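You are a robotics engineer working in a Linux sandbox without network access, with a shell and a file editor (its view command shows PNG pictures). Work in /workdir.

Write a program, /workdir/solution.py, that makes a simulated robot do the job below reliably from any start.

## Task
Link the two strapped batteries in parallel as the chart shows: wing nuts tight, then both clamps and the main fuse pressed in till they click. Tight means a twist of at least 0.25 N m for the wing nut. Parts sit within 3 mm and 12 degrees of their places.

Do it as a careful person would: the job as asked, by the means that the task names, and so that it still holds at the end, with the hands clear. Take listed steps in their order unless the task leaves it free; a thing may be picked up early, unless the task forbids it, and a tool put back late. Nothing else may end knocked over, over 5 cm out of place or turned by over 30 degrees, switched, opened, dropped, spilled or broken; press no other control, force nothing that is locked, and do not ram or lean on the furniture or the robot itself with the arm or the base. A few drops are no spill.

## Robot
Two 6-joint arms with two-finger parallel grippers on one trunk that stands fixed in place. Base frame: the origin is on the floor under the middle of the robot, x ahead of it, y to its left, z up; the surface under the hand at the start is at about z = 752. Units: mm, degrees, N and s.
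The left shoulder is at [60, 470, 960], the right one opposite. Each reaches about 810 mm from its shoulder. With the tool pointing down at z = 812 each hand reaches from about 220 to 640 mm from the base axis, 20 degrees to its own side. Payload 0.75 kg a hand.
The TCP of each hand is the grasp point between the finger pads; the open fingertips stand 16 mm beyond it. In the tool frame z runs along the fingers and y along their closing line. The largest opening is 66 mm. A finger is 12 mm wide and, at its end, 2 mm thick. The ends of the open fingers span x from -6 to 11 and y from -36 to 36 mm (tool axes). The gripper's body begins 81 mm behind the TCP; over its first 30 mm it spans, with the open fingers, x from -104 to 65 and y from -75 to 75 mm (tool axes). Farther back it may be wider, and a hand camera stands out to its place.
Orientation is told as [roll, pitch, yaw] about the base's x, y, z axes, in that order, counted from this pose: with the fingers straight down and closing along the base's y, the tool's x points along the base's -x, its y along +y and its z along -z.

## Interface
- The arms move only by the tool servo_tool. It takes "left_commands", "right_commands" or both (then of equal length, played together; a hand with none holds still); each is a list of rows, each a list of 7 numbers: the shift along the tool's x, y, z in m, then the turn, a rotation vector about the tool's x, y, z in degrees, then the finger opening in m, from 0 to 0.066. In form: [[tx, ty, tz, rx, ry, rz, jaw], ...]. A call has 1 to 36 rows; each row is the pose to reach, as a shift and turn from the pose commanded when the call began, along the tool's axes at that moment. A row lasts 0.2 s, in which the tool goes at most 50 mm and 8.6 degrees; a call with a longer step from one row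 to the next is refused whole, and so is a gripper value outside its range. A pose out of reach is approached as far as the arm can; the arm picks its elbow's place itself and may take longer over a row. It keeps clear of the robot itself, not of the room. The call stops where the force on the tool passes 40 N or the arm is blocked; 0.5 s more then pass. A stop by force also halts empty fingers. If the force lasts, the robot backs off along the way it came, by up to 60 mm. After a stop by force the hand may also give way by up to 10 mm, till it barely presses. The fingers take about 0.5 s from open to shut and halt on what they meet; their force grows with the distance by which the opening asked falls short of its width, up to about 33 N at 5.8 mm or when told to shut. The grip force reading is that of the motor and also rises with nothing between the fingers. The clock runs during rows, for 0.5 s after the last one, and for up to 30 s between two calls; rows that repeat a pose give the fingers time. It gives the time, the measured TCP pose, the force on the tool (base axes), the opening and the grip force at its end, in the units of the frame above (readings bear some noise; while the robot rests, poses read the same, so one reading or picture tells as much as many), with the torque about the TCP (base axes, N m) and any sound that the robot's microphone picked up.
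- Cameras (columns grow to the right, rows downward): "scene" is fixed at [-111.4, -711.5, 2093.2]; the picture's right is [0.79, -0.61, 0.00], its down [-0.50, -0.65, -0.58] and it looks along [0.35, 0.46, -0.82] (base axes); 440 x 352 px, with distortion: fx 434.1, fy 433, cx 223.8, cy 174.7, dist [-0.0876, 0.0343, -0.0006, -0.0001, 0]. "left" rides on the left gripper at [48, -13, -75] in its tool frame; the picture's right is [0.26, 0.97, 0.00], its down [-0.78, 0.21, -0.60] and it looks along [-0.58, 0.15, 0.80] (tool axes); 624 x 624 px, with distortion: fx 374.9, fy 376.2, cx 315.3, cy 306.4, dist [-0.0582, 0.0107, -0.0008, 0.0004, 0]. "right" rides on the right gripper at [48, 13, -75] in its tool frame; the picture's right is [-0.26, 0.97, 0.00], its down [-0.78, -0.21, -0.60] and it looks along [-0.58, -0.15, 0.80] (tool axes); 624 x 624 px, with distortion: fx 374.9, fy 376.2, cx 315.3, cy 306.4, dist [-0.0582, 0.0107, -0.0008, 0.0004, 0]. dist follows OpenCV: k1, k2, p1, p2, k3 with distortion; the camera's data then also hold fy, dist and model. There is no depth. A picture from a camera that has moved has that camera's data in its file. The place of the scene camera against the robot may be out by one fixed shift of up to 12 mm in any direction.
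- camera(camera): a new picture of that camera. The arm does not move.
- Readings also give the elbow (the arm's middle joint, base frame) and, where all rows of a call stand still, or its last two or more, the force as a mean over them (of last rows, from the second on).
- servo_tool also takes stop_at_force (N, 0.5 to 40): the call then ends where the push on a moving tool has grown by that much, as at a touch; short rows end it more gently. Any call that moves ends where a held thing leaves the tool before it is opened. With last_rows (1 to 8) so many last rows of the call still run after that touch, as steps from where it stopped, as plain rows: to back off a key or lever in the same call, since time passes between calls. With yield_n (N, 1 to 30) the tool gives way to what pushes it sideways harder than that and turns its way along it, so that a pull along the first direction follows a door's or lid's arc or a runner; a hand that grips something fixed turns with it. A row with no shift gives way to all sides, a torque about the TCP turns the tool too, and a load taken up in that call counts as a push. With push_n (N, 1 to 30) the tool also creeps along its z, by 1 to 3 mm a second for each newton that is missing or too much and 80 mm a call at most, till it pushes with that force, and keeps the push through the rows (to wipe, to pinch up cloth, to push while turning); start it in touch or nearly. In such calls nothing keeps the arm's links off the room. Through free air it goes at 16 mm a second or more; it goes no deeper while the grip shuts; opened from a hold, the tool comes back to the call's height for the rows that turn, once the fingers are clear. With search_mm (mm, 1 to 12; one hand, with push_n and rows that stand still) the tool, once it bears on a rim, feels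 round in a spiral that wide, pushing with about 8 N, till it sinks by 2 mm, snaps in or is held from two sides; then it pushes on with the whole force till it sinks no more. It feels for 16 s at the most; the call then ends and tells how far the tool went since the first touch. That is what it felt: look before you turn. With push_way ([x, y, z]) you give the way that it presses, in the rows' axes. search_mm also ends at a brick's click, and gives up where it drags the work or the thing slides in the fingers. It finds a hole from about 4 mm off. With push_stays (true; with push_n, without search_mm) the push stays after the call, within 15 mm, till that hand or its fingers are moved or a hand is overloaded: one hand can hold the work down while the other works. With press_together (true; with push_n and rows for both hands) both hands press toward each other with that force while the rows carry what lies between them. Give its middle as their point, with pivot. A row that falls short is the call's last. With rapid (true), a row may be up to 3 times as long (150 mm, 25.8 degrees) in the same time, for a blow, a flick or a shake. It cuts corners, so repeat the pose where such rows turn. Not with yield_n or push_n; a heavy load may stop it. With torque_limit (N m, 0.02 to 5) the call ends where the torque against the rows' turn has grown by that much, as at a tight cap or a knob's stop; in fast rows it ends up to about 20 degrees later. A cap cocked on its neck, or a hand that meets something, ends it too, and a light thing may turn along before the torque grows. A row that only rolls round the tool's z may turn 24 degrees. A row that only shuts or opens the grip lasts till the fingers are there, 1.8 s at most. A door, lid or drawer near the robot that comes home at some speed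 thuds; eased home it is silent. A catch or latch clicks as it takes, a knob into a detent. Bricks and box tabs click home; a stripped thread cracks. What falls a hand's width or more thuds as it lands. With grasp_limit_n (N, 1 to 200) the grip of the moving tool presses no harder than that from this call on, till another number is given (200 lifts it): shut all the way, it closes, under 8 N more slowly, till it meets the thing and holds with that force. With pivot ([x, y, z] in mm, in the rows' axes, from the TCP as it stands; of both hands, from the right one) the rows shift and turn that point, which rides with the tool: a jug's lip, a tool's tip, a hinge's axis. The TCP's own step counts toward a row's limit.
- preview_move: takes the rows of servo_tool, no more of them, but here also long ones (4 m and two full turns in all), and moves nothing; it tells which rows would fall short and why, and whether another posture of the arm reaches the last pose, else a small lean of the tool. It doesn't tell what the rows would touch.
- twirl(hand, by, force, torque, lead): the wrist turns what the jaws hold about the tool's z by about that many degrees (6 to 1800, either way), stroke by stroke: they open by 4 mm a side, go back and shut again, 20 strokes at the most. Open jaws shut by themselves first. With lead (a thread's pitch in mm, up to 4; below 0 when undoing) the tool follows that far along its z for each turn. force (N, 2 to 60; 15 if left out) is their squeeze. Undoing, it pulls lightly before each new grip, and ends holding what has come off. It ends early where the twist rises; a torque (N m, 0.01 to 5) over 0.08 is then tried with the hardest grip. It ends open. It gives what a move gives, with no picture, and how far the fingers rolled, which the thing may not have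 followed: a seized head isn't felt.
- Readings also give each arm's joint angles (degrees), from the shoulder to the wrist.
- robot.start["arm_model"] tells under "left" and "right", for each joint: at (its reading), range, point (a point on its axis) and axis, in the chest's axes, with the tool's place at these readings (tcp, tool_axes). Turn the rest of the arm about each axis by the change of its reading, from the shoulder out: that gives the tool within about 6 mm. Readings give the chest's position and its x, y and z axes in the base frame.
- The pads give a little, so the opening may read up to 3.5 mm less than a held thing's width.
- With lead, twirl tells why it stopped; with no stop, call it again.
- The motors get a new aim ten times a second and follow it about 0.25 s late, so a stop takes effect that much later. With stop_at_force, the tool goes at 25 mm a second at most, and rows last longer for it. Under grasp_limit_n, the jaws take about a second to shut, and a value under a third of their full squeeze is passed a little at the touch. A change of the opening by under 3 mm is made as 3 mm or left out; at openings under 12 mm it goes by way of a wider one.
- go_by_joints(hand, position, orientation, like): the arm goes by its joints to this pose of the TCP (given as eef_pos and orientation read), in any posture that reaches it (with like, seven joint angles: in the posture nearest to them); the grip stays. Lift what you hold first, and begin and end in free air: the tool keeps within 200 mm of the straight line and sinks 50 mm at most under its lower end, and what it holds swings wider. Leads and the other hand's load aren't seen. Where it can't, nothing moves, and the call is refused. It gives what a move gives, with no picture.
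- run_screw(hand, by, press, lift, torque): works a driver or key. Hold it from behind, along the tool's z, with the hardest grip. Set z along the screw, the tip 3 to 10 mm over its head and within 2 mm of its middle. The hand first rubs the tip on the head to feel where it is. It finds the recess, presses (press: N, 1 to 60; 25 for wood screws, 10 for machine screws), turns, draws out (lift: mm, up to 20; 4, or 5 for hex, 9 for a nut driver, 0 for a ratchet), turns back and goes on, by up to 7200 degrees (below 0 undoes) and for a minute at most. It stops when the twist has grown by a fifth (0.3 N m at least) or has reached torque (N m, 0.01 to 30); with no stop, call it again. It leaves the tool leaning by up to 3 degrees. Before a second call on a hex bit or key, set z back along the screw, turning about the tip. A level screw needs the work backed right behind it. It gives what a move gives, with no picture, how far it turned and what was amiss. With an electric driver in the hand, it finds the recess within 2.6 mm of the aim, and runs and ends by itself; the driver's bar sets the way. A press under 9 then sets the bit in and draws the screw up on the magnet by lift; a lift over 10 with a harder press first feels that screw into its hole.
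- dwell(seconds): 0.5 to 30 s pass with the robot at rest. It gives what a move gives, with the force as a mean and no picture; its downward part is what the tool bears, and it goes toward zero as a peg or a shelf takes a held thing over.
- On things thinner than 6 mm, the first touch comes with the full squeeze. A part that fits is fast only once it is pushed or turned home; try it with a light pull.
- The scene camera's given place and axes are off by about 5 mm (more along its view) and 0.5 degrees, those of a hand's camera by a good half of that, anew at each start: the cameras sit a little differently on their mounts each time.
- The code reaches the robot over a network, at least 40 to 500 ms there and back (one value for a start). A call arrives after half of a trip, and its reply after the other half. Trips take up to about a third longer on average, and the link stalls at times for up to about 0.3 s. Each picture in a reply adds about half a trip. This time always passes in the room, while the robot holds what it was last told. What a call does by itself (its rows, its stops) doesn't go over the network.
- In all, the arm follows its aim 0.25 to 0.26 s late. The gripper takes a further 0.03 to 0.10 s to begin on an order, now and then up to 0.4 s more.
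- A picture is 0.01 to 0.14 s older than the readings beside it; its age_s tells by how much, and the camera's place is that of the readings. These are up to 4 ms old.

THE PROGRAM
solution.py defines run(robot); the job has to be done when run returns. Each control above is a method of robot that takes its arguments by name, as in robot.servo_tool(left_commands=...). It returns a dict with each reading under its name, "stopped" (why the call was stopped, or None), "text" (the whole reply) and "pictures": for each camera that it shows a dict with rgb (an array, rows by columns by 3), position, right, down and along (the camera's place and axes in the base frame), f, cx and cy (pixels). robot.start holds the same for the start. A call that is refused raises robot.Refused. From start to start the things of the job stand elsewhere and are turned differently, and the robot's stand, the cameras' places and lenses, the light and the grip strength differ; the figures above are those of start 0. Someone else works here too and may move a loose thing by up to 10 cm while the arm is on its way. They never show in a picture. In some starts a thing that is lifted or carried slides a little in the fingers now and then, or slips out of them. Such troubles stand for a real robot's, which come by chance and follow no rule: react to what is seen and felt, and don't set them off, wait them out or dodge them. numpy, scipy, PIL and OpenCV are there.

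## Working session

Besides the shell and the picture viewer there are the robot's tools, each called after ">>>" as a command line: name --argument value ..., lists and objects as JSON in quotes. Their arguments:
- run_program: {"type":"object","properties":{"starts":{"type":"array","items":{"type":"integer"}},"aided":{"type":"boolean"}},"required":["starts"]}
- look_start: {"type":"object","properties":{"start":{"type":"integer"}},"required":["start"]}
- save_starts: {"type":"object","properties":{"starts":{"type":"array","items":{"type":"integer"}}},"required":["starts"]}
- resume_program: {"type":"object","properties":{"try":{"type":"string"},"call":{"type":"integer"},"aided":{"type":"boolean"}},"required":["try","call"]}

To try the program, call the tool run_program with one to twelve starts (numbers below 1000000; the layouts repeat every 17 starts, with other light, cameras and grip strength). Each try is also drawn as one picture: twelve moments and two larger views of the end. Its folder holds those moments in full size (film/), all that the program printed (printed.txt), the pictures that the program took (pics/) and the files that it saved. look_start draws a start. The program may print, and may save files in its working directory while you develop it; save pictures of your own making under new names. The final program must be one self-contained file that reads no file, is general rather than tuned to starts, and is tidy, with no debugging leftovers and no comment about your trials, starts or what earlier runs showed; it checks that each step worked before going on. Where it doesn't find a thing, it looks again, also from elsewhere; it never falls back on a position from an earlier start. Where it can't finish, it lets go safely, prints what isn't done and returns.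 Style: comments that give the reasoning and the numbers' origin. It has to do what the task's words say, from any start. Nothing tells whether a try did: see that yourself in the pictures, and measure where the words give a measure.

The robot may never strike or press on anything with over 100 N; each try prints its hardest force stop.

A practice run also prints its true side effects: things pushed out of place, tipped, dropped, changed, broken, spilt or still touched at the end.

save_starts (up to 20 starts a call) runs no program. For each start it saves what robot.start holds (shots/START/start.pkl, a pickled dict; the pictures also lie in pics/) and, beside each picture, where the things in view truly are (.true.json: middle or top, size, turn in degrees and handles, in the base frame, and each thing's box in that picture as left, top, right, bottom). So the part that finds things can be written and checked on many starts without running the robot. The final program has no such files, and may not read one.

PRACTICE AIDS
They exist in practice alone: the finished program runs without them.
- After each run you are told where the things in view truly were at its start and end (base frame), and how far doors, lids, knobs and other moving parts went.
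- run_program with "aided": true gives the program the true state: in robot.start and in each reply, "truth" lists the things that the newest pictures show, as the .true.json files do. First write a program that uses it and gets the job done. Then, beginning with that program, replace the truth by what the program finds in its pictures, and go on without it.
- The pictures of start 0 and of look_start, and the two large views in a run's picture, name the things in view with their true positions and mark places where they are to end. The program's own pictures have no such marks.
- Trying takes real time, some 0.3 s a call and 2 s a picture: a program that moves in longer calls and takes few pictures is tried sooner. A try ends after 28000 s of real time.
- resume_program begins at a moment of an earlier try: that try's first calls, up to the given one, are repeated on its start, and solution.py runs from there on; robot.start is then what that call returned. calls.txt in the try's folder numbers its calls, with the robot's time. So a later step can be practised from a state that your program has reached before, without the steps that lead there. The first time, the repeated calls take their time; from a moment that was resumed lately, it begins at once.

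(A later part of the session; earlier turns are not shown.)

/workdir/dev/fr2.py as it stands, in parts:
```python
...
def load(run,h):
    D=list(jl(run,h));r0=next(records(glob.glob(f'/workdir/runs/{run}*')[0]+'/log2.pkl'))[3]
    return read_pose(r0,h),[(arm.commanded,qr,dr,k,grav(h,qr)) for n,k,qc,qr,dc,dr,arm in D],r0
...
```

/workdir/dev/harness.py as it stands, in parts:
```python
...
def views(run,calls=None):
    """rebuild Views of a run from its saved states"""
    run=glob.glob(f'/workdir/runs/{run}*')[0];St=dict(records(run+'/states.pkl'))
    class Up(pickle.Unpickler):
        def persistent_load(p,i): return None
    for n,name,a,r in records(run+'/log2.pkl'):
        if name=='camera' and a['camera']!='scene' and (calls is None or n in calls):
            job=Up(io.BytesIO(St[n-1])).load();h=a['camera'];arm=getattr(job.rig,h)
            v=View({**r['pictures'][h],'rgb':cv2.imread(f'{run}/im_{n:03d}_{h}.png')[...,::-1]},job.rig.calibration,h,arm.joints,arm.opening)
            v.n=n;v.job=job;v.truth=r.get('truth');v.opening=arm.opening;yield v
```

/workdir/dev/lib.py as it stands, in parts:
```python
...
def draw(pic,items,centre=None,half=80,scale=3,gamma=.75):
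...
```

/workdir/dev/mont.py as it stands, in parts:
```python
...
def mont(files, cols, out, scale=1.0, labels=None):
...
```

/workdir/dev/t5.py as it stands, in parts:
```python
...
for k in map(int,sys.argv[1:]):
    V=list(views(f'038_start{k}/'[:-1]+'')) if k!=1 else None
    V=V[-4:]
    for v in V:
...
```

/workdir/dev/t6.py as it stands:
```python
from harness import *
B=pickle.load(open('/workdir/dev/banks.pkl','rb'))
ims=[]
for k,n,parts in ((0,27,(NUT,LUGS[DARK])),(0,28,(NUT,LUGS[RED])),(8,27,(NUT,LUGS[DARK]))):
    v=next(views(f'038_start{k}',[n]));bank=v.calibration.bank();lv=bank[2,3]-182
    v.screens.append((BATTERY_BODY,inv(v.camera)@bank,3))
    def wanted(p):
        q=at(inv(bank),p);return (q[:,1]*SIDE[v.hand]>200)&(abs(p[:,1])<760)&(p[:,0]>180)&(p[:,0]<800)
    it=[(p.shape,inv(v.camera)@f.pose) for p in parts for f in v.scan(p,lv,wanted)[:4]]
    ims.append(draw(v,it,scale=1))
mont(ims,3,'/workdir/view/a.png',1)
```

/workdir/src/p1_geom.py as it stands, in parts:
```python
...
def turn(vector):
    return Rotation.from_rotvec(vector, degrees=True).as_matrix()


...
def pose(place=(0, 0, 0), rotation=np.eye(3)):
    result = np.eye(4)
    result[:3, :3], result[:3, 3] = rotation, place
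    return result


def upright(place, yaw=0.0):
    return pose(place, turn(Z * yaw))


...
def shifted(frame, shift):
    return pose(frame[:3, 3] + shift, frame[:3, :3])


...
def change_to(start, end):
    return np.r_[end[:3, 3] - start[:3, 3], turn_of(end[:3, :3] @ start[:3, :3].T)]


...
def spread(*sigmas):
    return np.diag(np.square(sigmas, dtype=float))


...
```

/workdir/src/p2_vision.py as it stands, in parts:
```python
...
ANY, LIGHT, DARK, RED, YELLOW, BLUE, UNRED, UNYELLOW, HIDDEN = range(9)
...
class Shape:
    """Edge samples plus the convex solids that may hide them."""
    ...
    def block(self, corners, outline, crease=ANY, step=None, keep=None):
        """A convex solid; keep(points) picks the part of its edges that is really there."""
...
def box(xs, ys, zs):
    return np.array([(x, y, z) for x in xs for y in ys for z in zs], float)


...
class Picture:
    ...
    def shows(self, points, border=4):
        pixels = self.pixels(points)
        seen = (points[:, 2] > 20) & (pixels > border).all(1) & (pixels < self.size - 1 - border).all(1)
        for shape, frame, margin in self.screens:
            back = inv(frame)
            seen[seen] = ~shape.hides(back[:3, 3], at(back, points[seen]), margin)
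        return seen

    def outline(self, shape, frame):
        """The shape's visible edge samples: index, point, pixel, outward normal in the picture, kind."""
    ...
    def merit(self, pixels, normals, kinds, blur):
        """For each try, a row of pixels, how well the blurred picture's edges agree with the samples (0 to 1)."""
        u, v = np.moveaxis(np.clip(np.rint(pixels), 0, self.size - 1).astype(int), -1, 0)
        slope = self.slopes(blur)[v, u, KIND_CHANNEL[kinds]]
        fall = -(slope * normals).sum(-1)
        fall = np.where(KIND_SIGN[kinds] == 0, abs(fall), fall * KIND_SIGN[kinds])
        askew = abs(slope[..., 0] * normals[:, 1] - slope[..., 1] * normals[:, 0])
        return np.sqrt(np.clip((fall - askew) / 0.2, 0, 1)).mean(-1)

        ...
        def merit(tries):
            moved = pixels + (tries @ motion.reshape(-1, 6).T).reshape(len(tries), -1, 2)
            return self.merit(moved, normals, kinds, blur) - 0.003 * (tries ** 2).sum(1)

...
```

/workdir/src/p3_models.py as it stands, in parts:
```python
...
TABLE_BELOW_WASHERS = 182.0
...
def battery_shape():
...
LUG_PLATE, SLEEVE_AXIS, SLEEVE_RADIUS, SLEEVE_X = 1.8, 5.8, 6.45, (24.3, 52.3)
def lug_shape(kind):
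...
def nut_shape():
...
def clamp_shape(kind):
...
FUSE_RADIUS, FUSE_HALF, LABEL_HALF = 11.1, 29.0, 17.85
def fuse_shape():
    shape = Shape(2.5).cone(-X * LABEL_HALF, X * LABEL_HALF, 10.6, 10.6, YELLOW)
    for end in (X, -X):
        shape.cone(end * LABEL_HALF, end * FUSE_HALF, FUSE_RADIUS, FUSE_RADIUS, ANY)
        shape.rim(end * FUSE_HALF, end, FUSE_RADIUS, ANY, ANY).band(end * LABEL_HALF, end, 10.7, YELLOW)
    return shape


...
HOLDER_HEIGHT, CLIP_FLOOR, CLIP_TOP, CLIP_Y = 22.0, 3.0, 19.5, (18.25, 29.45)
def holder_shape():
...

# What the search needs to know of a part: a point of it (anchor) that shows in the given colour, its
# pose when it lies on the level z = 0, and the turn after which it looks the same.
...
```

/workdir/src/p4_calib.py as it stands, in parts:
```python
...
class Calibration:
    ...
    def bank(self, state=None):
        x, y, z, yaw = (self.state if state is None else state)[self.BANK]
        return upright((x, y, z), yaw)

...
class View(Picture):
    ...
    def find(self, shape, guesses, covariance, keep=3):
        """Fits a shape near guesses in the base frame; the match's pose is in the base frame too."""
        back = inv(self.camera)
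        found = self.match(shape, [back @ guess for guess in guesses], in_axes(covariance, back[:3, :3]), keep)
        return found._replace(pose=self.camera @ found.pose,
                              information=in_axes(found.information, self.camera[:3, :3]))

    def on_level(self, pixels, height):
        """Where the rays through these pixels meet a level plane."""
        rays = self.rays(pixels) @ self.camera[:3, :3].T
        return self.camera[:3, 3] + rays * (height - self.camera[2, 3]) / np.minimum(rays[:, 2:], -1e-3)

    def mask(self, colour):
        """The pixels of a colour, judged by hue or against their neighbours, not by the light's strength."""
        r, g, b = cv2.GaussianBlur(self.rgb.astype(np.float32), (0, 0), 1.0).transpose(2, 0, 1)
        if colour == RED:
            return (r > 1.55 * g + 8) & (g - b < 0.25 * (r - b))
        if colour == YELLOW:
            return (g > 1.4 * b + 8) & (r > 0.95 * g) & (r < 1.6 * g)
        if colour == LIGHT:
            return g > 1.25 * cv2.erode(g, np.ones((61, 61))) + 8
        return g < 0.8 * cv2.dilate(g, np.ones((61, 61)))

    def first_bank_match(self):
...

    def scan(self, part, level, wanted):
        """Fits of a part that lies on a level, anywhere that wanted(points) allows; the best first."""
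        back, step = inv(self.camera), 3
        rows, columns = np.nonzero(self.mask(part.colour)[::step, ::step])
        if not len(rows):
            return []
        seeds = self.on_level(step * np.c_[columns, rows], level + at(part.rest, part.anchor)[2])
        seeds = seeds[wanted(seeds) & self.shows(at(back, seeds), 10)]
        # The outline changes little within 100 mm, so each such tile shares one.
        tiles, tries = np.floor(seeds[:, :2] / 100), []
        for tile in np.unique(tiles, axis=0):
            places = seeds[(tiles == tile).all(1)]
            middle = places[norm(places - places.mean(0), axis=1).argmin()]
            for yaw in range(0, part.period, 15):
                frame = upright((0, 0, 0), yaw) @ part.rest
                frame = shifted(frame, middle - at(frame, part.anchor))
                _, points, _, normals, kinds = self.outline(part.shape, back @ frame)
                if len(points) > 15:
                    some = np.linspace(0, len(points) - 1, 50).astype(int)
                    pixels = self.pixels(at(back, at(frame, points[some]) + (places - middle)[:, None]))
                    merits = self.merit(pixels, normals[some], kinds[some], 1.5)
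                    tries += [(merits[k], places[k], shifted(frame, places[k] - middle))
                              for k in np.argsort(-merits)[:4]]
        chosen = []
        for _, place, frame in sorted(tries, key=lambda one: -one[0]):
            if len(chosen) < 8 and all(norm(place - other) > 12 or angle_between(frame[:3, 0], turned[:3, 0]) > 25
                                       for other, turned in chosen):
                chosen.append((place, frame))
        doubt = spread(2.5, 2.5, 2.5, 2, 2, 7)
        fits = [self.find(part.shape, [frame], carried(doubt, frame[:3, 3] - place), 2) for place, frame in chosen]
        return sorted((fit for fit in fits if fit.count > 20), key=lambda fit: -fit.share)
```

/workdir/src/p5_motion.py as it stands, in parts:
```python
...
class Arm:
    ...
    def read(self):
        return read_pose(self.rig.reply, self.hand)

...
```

View /workdir/view/a.png

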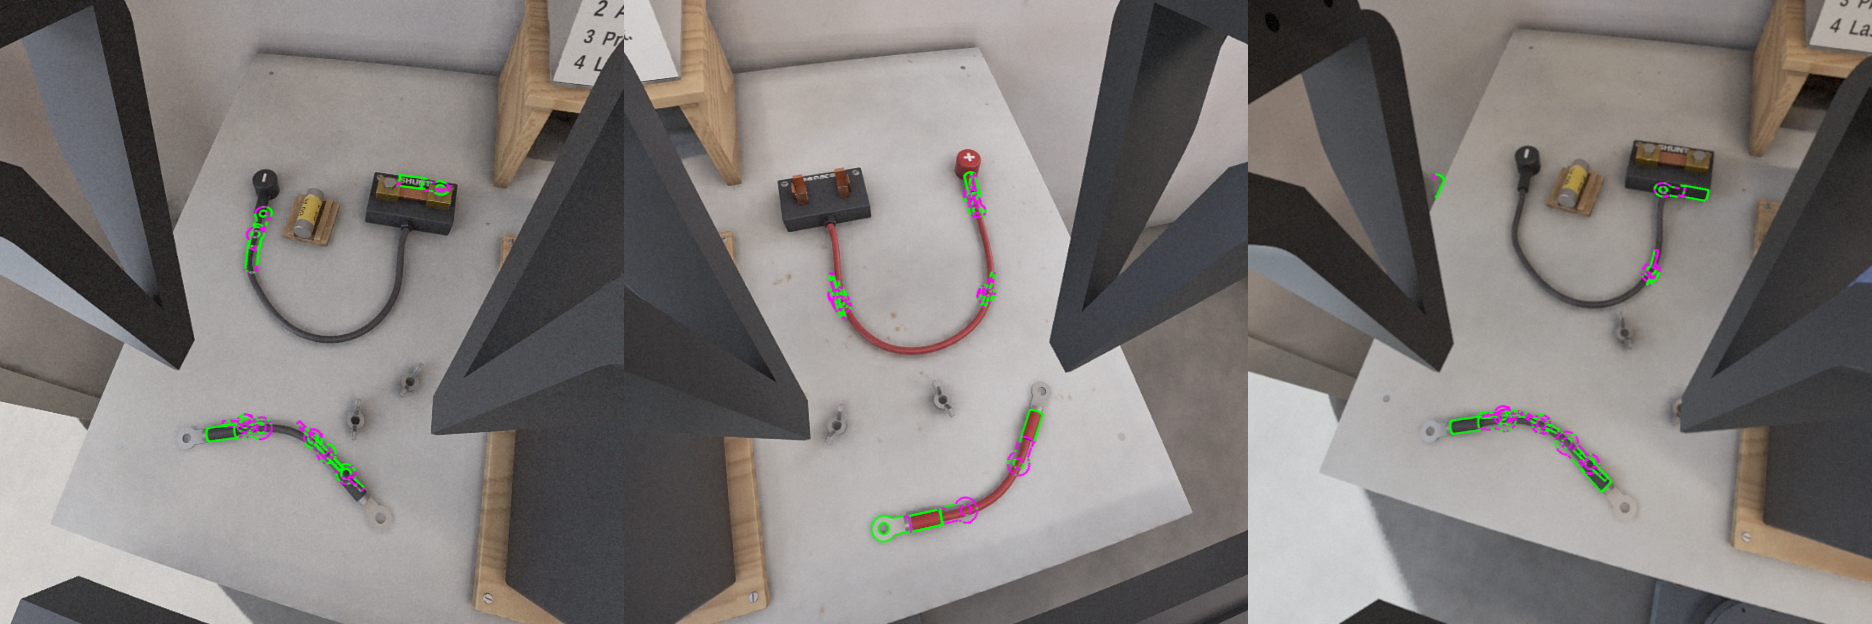

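```bash
cd /workdir; python - <<'E'
def sub(f,a,b,n=1):
    s=open(f).read();assert s.count(a)>=1,(f,a);open(f,'w').write(s.replace(a,b))
f='src/p3_models.py'
s=open(f).read();i=s.index('# What the search needs')
s=s[:i]+'''def circle(radius, height, angles=range(0, 360, 30)):
    return [radius * way(angle) + Z * height for angle in angles]


# What the search needs to know of a part: its colour, points of it that show this colour, points
# beside it that don't, its pose when it lies on the level z = 0, and the turn that leaves it alike.
Part = namedtuple("Part", "name shape colour inside outside rest period")

BATTERIES = battery_shape()
BATTERY_SIZE = np.array([165.0, 186.0, -2.0])           # the pair's half length, half width and top
BATTERY_BODY = Shape().block(box((-165, 165), (-186, 186), (-TABLE_BELOW_WASHERS, -4)), HIDDEN, HIDDEN)
NUT = Part("wing nut", nut_shape(), DARK, [(0, 0, 10)], circle(24, 5, range(0, 360, 15)), pose(), 180)
FUSE = Part("fuse", fuse_shape(), YELLOW, [(0, 0, 0), (12, 0, 0), (-12, 0, 0)],
            [(26, 0, 4), (-26, 0, 4)], pose(Z * FUSE_RADIUS), 180)
HOLDER = Part("fuse holder", holder_shape(), DARK, [(0, 42, 0), (0, -42, 0), (-20, 0, 0)],
              [(0, 68, -HOLDER_HEIGHT), (0, -68, -HOLDER_HEIGHT)], pose(Z * HOLDER_HEIGHT), 180)
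LUGS = {kind: Part(name + " lug", lug_shape(kind), kind, [(x, 0, SLEEVE_AXIS) for x in (30, 42, 54, 66)],
                   circle(7.5, LUG_PLATE) + [(14, 0, LUG_PLATE)], pose(Z * 0.6), 360)
        for name, kind in (("red", RED), ("black", DARK))}
CLAMPS = {kind: Part(name + " clamp", clamp_shape(kind), kind, circle(11, 20, range(0, 360, 60)) + [(35, 0, 8.7)],
                     circle(30, 10, range(60, 301, 30)), pose(), 360)
          for name, kind in (("red", RED), ("black", DARK))}
'''
open(f,'w').write(s)
f='src/p4_calib.py'
s=open(f).read();i=s.index('    def scan(')
s=s[:i]+'''    def scan(self, part, level, wanted):
        """Fits of a part that lies on a level, anywhere that wanted(points) allows; the best first."""
        back, step = inv(self.camera), 2
        mask = self.mask(part.colour, 75 * self.focal[0] / (self.camera[2, 3] - level))
        rows, columns = np.nonzero(mask[::step, ::step])
        if not len(rows):
            return []
        anchor = at(part.rest, part.inside[0])
        seeds = self.on_level(step * np.c_[columns, rows], level + anchor[2])
        seeds = seeds[np.unique(np.rint(seeds / 2.5), axis=0, return_index=True)[1]]
        seeds = seeds[wanted(seeds) & self.shows(at(back, seeds), 10)]

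        def coloured(points):
            u, v = np.moveaxis(np.clip(np.rint(self.pixels(at(back, points))), 0, self.size - 1).astype(int), -1, 0)
            return mask[v, u].sum(-1)

        # The outline changes little within 100 mm, so each such tile shares one.
        tiles, tries = np.floor(seeds[:, :2] / 100), []
        for tile in np.unique(tiles, axis=0):
            places = seeds[(tiles == tile).all(1)]
            middle = places[norm(places - places.mean(0), axis=1).argmin()]
            shifts = (places - middle)[:, None]
            for yaw in range(0, part.period, 12):
                frame = upright(middle - turn(Z * yaw) @ anchor, yaw) @ part.rest
                wrong = (len(part.inside) - coloured(at(frame, part.inside) + shifts)
                         + coloured(at(frame, part.outside) + shifts))
                likely = np.flatnonzero(wrong < 4)
                _, points, _, normals, kinds = self.outline(part.shape, back @ frame) if len(likely) else [[]] * 5
                if len(points) > 15:
                    some = np.linspace(0, len(points) - 1, 60).astype(int)
                    pixels = self.pixels(at(back, at(frame, points[some]) + shifts[likely]))
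                    merits = self.merit(pixels, normals[some], kinds[some], 1.5) - 0.1 * wrong[likely]
                    tries += [(merits[k], shifted(frame, shifts[likely[k], 0])) for k in np.argsort(-merits)[:6]]
        chosen = []
        for _, frame in sorted(tries, key=lambda one: -one[0]):
            if len(chosen) < 10 and all(norm(frame[:3, 3] - other[:3, 3]) > 12 for other in chosen):
                chosen.append(frame)
        fits = [self.find(part.shape, [frame], spread(2.5, 2.5, 2.5, 2, 2, 8), 2) for frame in chosen]
        fits = [fit._replace(share=fit.share - 0.05 * (len(part.inside) - coloured(at(fit.pose, part.inside))
                                                        + coloured(at(fit.pose, part.outside))))
                for fit in fits if fit.count > 20]
        return sorted(fits, key=lambda fit: -fit.share)
'''
s=s.replace('def mask(self, colour):','def mask(self, colour, width=0):').replace('''        if colour == LIGHT:
            return g > 1.25 * cv2.erode(g, np.ones((61, 61))) + 8
        return g < 0.8 * cv2.dilate(g, np.ones((61, 61)))
''','''        window = np.ones((int(width) | 1,) * 2, np.uint8)
        if colour == LIGHT:
            return g > 1.4 * cv2.morphologyEx(g, cv2.MORPH_OPEN, window) + 8
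        return g < 0.6 * cv2.morphologyEx(g, cv2.MORPH_CLOSE, window)
''')
open(f,'w').write(s)
sub('src/p2_vision.py','(fall - askew) / 0.2,','(fall - askew) / 0.12,')
sub('dev/t5.py',"V=list(views(f'038_start{k}/'[:-1]+'')) if k!=1 else None","V=list(views(f'038_start{k}'))")
sub('dev/t5.py','d<14','d<22')
sub('dev/harness.py',"run=glob.glob(f'/workdir/runs/{run}*')[0]","run=sorted(glob.glob(f'/workdir/runs/{run}*'))[0]")
E
cd dev; python t5.py 0 3 8; python t6.py
```

```text
0 27 left wing nut 2 *0.42/77 0.40/93 0.39/83 0.37/77 0.35/62 1.0s
0 27 left black lug 2 *0.78/90 *0.62/70 0.20/54 0.19/64 0.18/57 1.6s
0 27 left black clamp 1 *0.98/91 0.46/45 0.46/47 0.33/40 *0.32/35 1.0s
0 27 left fuse 1 *0.62/75 *0.36/46 0.29/43 0.28/37 0.23/37 0.4s
0 28 right wing nut 2 *0.76/137 0.52/96 *0.39/70 0.34/94 *0.34/61 0.7s
0 28 right red lug 2 *0.93/107 *0.74/85 0.34/39 0.31/60 0.30/41 0.9s
0 28 right red clamp 1 *0.95/98 *0.62/79 0.09/32 0.02/23 -0.03/23 0.5s
0 28 right fuse holder 0 0.78/204 0.24/63 0.17/44 0.13/46 0.10/40 1.2s
0 30 left wing nut 1 0.30/116 0.29/80 0.28/62 0.26/80 0.23/80 0.6s
0 30 left black lug 2 0.47/21 0.27/29 0.17/38 0.06/47 0.05/42 1.0s
0 30 left black clamp 1 *0.96/90 0.36/38 0.28/40 0.24/40 0.22/46 0.8s
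0 30 left fuse 1 *0.72/82 0.37/30 *0.32/47 *0.28/32 0.27/42 0.5s
0 31 right wing nut 2 0.39/68 0.35/70 0.33/66 0.29/69 0.25/58 0.6s
0 31 right red lug 2 0.34/56 0.24/53 0.12/45 0.09/41 -0.04/36 0.6s
0 31 right red clamp 1 *0.96/99 -0.00/21 0.4s
0 31 right fuse holder 0 0.56/95 0.32/25 0.24/48 0.14/32 0.09/32 0.9s
3 27 left wing nut 2 *0.68/118 0.45/94 0.41/96 0.38/81 0.37/64 0.8s
3 27 left black lug 2 *0.62/74 0.24/57 0.16/49 0.14/53 0.12/48 1.4s
3 27 left black clamp 1 0.95/88 0.55/52 0.48/49 *0.40/37 0.33/41 0.9s
3 27 left fuse 1 *0.72/85 *0.32/41 0.32/36 0.30/39 0.29/43 0.4s
3 28 right wing nut 2 *0.70/136 *0.68/105 0.34/63 0.26/75 0.24/43 0.8s
3 28 right red lug 2 *0.67/77 *0.59/68 0.23/32 0.22/56 0.08/45 1.0s
3 28 right red clamp 1 *0.86/93 *0.43/55 0.13/34 0.06/22 0.04/20 0.5s
3 28 right fuse holder 0 0.74/193 0.31/82 0.24/61 0.16/40 0.15/38 1.1s
3 30 left wing nut 2 0.32/71 0.29/72 0.26/70 0.24/68 0.23/73 0.6s
3 30 left black lug 2 0.41/47 0.20/48 0.16/42 0.10/47 0.09/37 1.0s
3 30 left black clamp 1 0.97/90 0.55/55 0.32/37 0.31/38 0.28/37 0.7s
3 30 left fuse 1 *0.76/86 0.41/47 *0.29/38 *0.29/33 0.26/35 0.4s
3 31 right wing nut 1 0.37/64 0.28/75 0.28/73 0.28/68 0.26/70 0.7s
3 31 right red lug 2 0.23/23 0.23/41 0.18/46 0.06/41 0.05/37 0.8s
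3 31 right red clamp 1 *0.96/97 -0.09/21 -0.11/21 0.4s
3 31 right fuse holder 0 0.49/70 0.18/27 0.15/30 0.15/23 0.12/45 0.9s
8 27 left wing nut 2 0.42/73 0.38/101 0.34/55 0.33/99 0.33/77 0.9s
8 27 left black lug 2 *0.77/89 *0.76/86 0.40/26 0.34/40 0.14/52 1.5s
8 27 left black clamp 1 *0.88/86 0.39/36 0.36/33 0.25/37 0.22/39 0.9s
8 27 left fuse 1 *0.63/75 0.38/44 0.31/42 *0.27/36 0.27/30 0.4s
8 28 right wing nut 2 *0.79/136 *0.77/147 0.35/93 0.35/92 0.31/71 0.7s
8 28 right red lug 2 *0.72/83 *0.64/74 0.28/49 0.24/28 0.22/56 1.0s
8 28 right red clamp 1 *0.95/97 0.07/24 0.05/27 0.03/28 0.02/23 0.5s
8 28 right fuse holder 0 0.76/198 0.27/71 0.14/36 0.14/48 0.14/48 1.1s
8 30 left wing nut 2 0.43/75 0.38/61 0.38/67 0.32/73 0.30/76 0.7s
8 30 left black lug 2 0.11/30 0.09/45 0.08/45 0.07/49 0.06/34 1.1s
8 30 left black clamp 1 *0.94/87 0.33/35 0.25/25 0.24/31 0.24/35 0.7s
8 30 left fuse 1 *0.78/88 0.36/47 *0.29/38 0.27/35 *0.24/29 0.3s
8 31 right wing nut 2 0.37/65 0.35/68 0.30/54 0.29/58 0.26/80 0.7s
8 31 right red lug 1 0.26/31 0.22/25 0.20/53 0.09/40 0.08/21 0.8s
8 31 right red clamp 1 *0.98/101 *0.04/21 *0.02/22 0.4s
8 31 right fuse holder 0 0.57/82 0.17/28 0.10/35 0.07/27 0.9s
```

View /workdir/view/a.png

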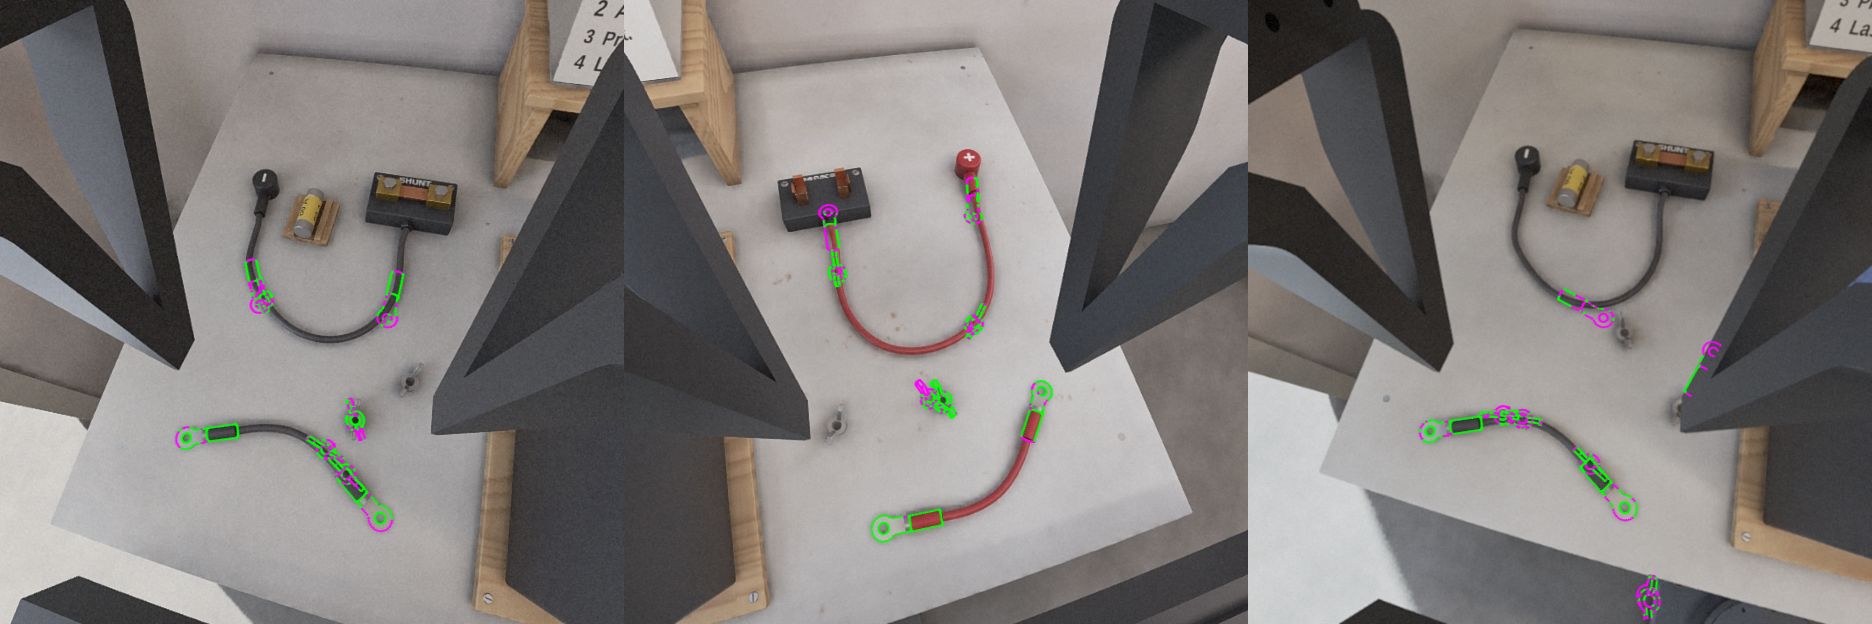

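```bash
cd /workdir/dev; cat > t7.py <<'E'
from harness import *
B=pickle.load(open('/workdir/dev/banks.pkl','rb'))
ims=[]
for k,n in ((0,27),(0,28),(8,27),(3,27),(11,27),(15,29),(4,27),(6,28)):
    v=next(views(f'038_start{k}',[n]));bank=v.calibration.bank();b=B[k];fromT=bank@inv(upright(b[:3],b[3]))
    mask=v.mask(DARK,75*375/(v.camera[2,3]-740))
    for t in v.truth:
        if t['name']=='wing nut' and t['centre'][1]*SIDE[v.hand]>b[1]*SIDE[v.hand]:
            P=fromT@upright(np.array(t['centre'])-Z*11,t['yaw']);m=v.find(NUT.shape,[P],spread(3,3,3,2,2,3),4)
            c=v.pixels(at(inv(v.camera)@m.pose,(0,0,10)));print(k,n,round(m.share,2),int(m.count),change_to(P,m.pose))
            a=draw(v,[],c,32,3);bb=draw(v,[(NUT.shape,inv(v.camera)@m.pose)],c,32,3)
            r=v.rgb;v.rgb=np.dstack([mask*255]*3).astype(np.uint8);cc=draw(v,[],c,32,3);v.rgb=r
            ims.append(np.vstack([a,bb,cc]))
mont(ims,8,'/workdir/view/a.png',1)
E
python t7.py
```

```text
0 27 0.59 101 [-2.02  1.67 -0.67  0.15  0.26  0.58]
0 27 0.69 101 [-2.08  2.05 -1.16  2.17 -0.94 -1.02]
0 28 0.63 113 [ 1.59  2.7   0.82 -1.23  1.23  0.34]
0 28 0.76 137 [2.67 3.49 0.84 0.44 0.79 2.07]
8 27 0.36 64 [ 1.36 -4.73  1.2  -1.21  1.37  2.54]
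8 27 0.49 94 [-3.78  2.34 -1.93 -1.31 -0.07 -2.67]
3 27 0.0 0 [-0.  0. -0.  0.  0. -0.]
3 27 0.69 120 [ 8.21  4.46 -1.24  0.24  0.86 -0.81]
11 27 0.7 124 [ 2.58  2.16 -0.74 -0.2   0.65 -1.17]
11 27 0.61 102 [ 1.98  0.18 -0.64  0.32  0.01 -2.25]
15 29 0.67 116 [0.96 0.51 0.93 1.8  1.45 2.02]
15 29 0.58 110 [1.47 0.69 1.04 0.51 1.03 1.26]
4 27 0.39 75 [-5.31 -5.5  -0.91  0.73 -1.04 -1.66]
4 27 0.44 86 [-3.5  -4.53 -1.21  1.73 -0.41 -1.22]
6 28 0.69 118 [ 3.36  1.04  0.97 -0.91  0.23 -1.09]
6 28 0.77 75 [3.82 2.12 1.   0.31 1.48 2.03]
```

View /workdir/view/a.png

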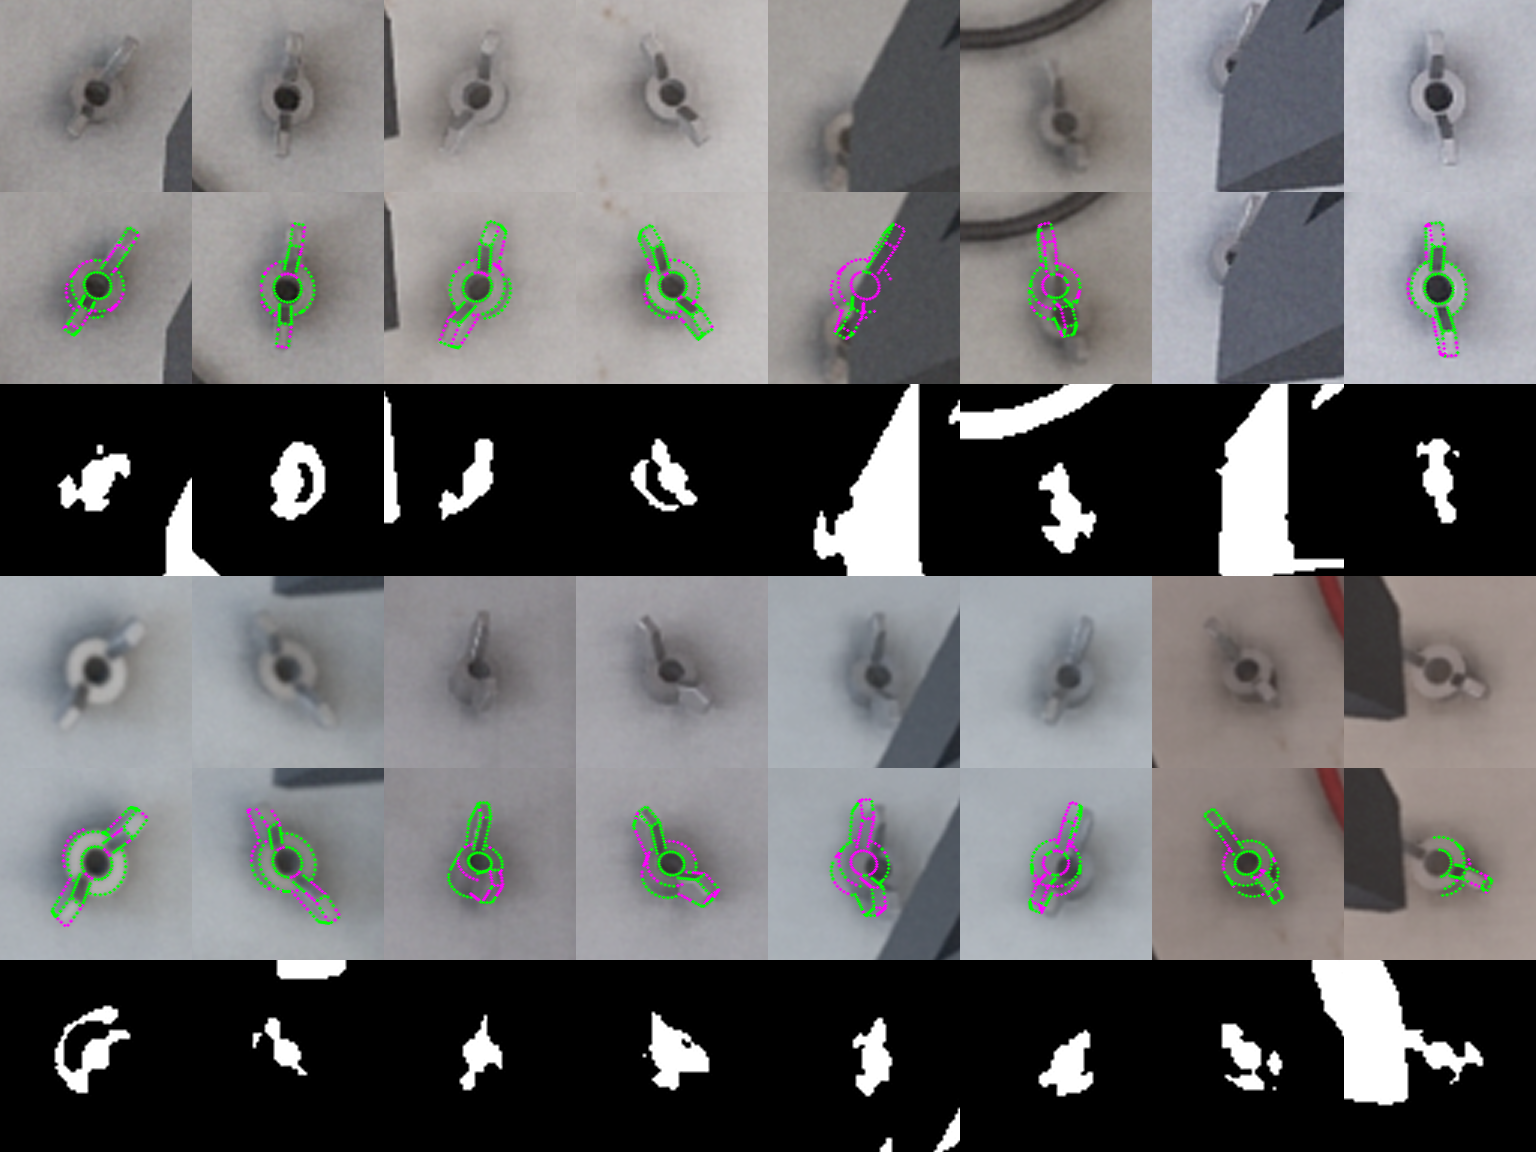

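```bash
cd /workdir; sed -i 's/likely = np.flatnonzero(wrong < 4)/likely = np.flatnonzero(wrong < 5)/; s/1.5) - 0.1 \* wrong\[likely\]/1.5) - 0.15 * wrong[likely]/; s/fit.share - 0.05 \* (len/fit.share - 0.1 * (len/' src/p4_calib.py; sed -i 's/circle(24, 5, range(0, 360, 15))/circle(23, 5, range(0, 360, 10))/' src/p3_models.py; cd dev; sed -i 's/V=V\[-4:\]/V=V[-4:-2]/' t5.py; (python t5.py 0 1 3 4 6 > /tmp/a.txt & python t5.py 8 11 14 15 16 >/tmp/b.txt; wait); cat /tmp/a.txt /tmp/b.txt | grep -v clamp | grep -v fuse | cut -d' ' -f1,3,5-10; cat /tmp/a.txt /tmp/b.txt | grep  'clamp\|fuse' | awk '{printf "%s %s%s | ", $1,$7,$8}'
```

```text
0 left nut 2 *0.42/77 *0.38/57 0.33/53 0.30/62
0 left lug 2 *0.78/90 *0.62/70 -0.05/54 -0.12/57
0 right nut 2 *0.76/137 *0.39/70 *0.34/61 0.31/56
0 right lug 2 *0.93/107 *0.74/85 0.34/39 0.25/41
1 left nut 2 *0.81/155 *0.56/98 0.36/66 0.22/82
1 left lug 2 *0.86/100 0.28/55 0.25/41 0.23/39
1 right nut 2 *0.60/110 *0.44/75 0.33/59 0.30/74
1 right lug 2 *0.76/86 *0.67/77 0.25/40 -0.04/55
3 left nut 2 *0.68/118 0.30/77 0.30/73 0.27/58
3 left lug 2 *0.62/74 -0.01/57 -0.09/49 -0.16/53
3 right nut 2 *0.70/136 *0.68/105 0.17/52 0.15/44
3 right lug 2 *0.67/77 *0.59/68 0.18/32 -0.03/56
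4 left nut 2 *0.66/100 *0.35/67 0.21/70 0.19/53
4 left lug 2 *0.72/83 *0.63/69 0.08/32 0.03/51
4 right nut 2 *0.81/125 *0.68/129 0.27/72 0.25/63
4 right lug 2 *0.75/86 *0.68/49 0.10/60 -0.04/43
6 left nut 2 *0.46/82 0.30/72 0.29/61 0.29/60
6 left lug 2 *0.81/94 *0.73/84 -0.03/56 -0.06/51
6 right nut 2 *0.43/83 *0.41/76 0.29/55 0.26/63
6 right lug 2 *0.78/90 *0.70/81 0.13/50 0.10/35
8 left nut 2 *0.42/73 0.34/55 0.24/47 0.19/62
8 left lug 2 *0.77/89 *0.76/86 0.40/26 0.34/40
8 right nut 2 *0.79/136 *0.77/147 0.27/63 0.25/61
8 right lug 2 *0.72/83 *0.64/74 0.24/28 0.13/49
11 left nut 2 *0.62/102 *0.60/107 0.35/63 0.24/53
11 left lug 2 *0.55/62 -0.14/44 -0.19/49 -0.19/48
11 right nut 2 *0.77/137 *0.70/135 *0.33/63 0.21/60
11 right lug 2 *0.66/77 *0.61/70 0.35/41 0.28/44
14 left nut 2 *0.79/136 *0.67/130 0.31/44 0.21/61
14 left lug 2 *0.78/90 *0.77/90 -0.07/51 -0.12/58
14 right nut 2 *0.44/76 0.38/73 0.32/73 0.26/48
14 right lug 2 0.65/73 0.65/75 -0.04/43 -0.05/42
15 left nut 2 *0.57/110 *0.57/118 0.17/71 0.00/55
15 left lug 2 *0.69/78 0.24/38 -0.01/21 -0.12/56
15 right nut 2 *0.58/108 *0.46/88 0.38/69 0.32/37
15 right lug 2 *0.74/86 *0.59/51 0.04/65 -0.02/46
16 left nut 2 0.83/28 0.72/27 0.45/77 0.27/57
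16 left lug 2 0.77/89 0.66/76 0.41/48 0.39/47
16 right nut 2 *0.69/103 0.33/61 0.22/76 0.13/57
16 right lug 2 *0.65/75 *0.55/64 0.13/50 0.04/64
0 *0.98/910.46/45 | 0 *0.31/460.23/37 | 0 *0.95/98*0.47/79 | 0 0.78/2040.24/63 | 1 *0.95/88*0.59/74 | 1 0.31/36*0.19/33 | 1 *0.92/94*0.30/51 | 1 0.74/1940.26/69 | 3 0.95/880.55/52 | 3 *0.27/410.27/36 | 3 *0.81/93*0.36/68 | 3 0.74/1930.31/82 | 4 *0.81/850.28/35 | 4 0.39/45*0.22/35 | 4 *0.90/92*0.27/38 | 4 0.72/1910.64/167 | 6 *0.96/89*0.96/89 | 6 0.28/52*0.26/36 | 6 *0.91/93*0.38/70 | 6 0.75/1980.51/134 | 8 *0.83/86*0.48/63 | 8 0.38/440.27/30 | 8 *0.95/97-0.08/24 | 8 0.76/1980.27/71 | 11 0.92/840.32/41 | 11 *0.23/370.14/23 | 11 *0.83/96*0.62/75 | 11 0.75/1960.28/72 | 14 0.97/900.95/88 | 14 0.39/450.22/36 | 14 0.84/870.50/62 | 14 0.69/1820.27/71 | 15 *0.95/880.40/39 | 15 0.21/31*0.20/45 | 15 *0.84/85*0.36/56 | 15 0.69/1830.19/49 | 16 0.88/820.69/64 | 16 0.27/370.27/52 | 16 *0.73/86*0.27/48 | 16 0.72/1890.55/144 | 
```

```bash
cd /workdir; python - <<'E'
def sub(f,a,b,n=1):
    s=open(f).read();assert s.count(a)>=1,(f,a);open(f,'w').write(s.replace(a,b))
f='src/p4_calib.py'
s=open(f).read();i=s.index('        chosen = []\n        for _, frame in sorted(tries')
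s=s[:i]+'''        spots = []                       # the ten likeliest, each with up to four different turns
        for _, frame in sorted(tries, key=lambda one: -one[0]):
            spot = next((spot for spot in spots if norm(frame[:3, 3] - spot[0][:3, 3]) < 14), None)
            if spot is None:
                spots += [[frame]] * (len(spots) < 10)
            elif len(spot) < 4 and all(norm(change_to(frame, other) / [4, 4, 4, 20, 20, 20]) > 1 for other in spot):
                spot.append(frame)
        fits = [self.find(part.shape, spot, spread(2, 2, 2.5, 2, 2, 7), 1) for spot in spots]
        fits = [fit._replace(share=fit.share - 0.1 * wrong_colours(fit.pose, 0)) for fit in fits if fit.count > 30]
        return sorted(fits, key=lambda fit: -fit.share)
'''
s=s.replace('''            return mask[v, u].sum(-1)

''','''            return mask[v, u].sum(-1)

        def wrong_colours(frame, shifts):
            return (len(part.inside) - coloured(at(frame, part.inside) + shifts)
                    + coloured(at(frame, part.outside) + shifts))

''').replace('''                wrong = (len(part.inside) - coloured(at(frame, part.inside) + shifts)
                         + coloured(at(frame, part.outside) + shifts))
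''','''                wrong = wrong_colours(frame, shifts)
''')
open(f,'w').write(s)
E
cd dev; (python t5.py 0 1 3 4 6 > /tmp/a.txt & python t5.py 8 11 14 15 16 >/tmp/b.txt; wait); cat /tmp/a.txt /tmp/b.txt | grep  'nut\|fuse 1' | awk '{print $1,$3,$5,$6,$7,$8,$9,$NF}'
```

```text
0 left nut 2 *0.69/100 0.34/56 0.32/65 3.0s
0 left 1 *0.60/79 0.36/37 0.35/50 *0.28/43 1.4s
0 right nut 2 *0.76/137 *0.63/113 0.31/72 3.0s
1 left nut 2 *0.81/155 *0.56/98 0.34/63 2.9s
1 left 1 *0.63/81 0.34/47 0.32/36 0.21/34 1.3s
1 right nut 2 *0.70/109 *0.64/124 0.27/49 2.4s
3 left nut 2 *0.70/119 0.32/64 0.30/91 2.7s
3 left 1 *0.69/87 0.26/41 0.22/42 0.20/33 2.1s
3 right nut 2 *0.70/137 *0.68/105 0.34/62 2.6s
4 left nut 2 *0.67/101 *0.60/117 0.23/57 3.3s
4 left 1 *0.70/89 0.39/45 0.26/35 -0.01/32 1.1s
4 right nut 2 *0.81/126 *0.67/129 0.26/64 2.9s
6 left nut 2 *0.76/113 0.31/59 0.29/61 3.4s
6 left 1 *0.71/90 0.35/50 0.19/32 0.17/31 1.7s
6 right nut 2 *0.61/119 0.25/62 0.12/58 2.7s
8 left nut 2 *0.40/96 0.27/62 0.22/56 2.8s
8 left 1 *0.59/77 0.32/36 0.15/39 0.08/31 1.1s
8 right nut 2 *0.79/136 *0.77/147 0.27/62 2.8s
11 left nut 2 *0.70/124 *0.62/102 0.35/60 3.3s
11 left 1 *0.58/74 0.28/43 *0.22/36 0.14/37 2.0s
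11 right nut 2 *0.77/138 *0.71/135 0.19/85 2.2s
14 left nut 2 *0.79/136 *0.67/130 0.33/49 2.7s
14 left 1 0.61/81 0.32/44 0.23/44 0.22/36 2.1s
14 right nut 2 *0.43/74 0.26/63 0.24/62 2.7s
15 left nut 2 *0.59/121 *0.57/110 0.31/91 3.1s
15 left 1 *0.63/70 0.25/39 0.17/30 *0.14/38 1.3s
15 right nut 2 *0.59/109 *0.46/88 0.39/70 2.9s
16 left nut 2 0.50/129 0.49/83 0.32/58 3.6s
16 left 1 0.57/73 0.24/44 0.22/35 0.17/39 0.9s
16 right nut 2 *0.70/104 0.35/56 0.20/59 2.7s
```

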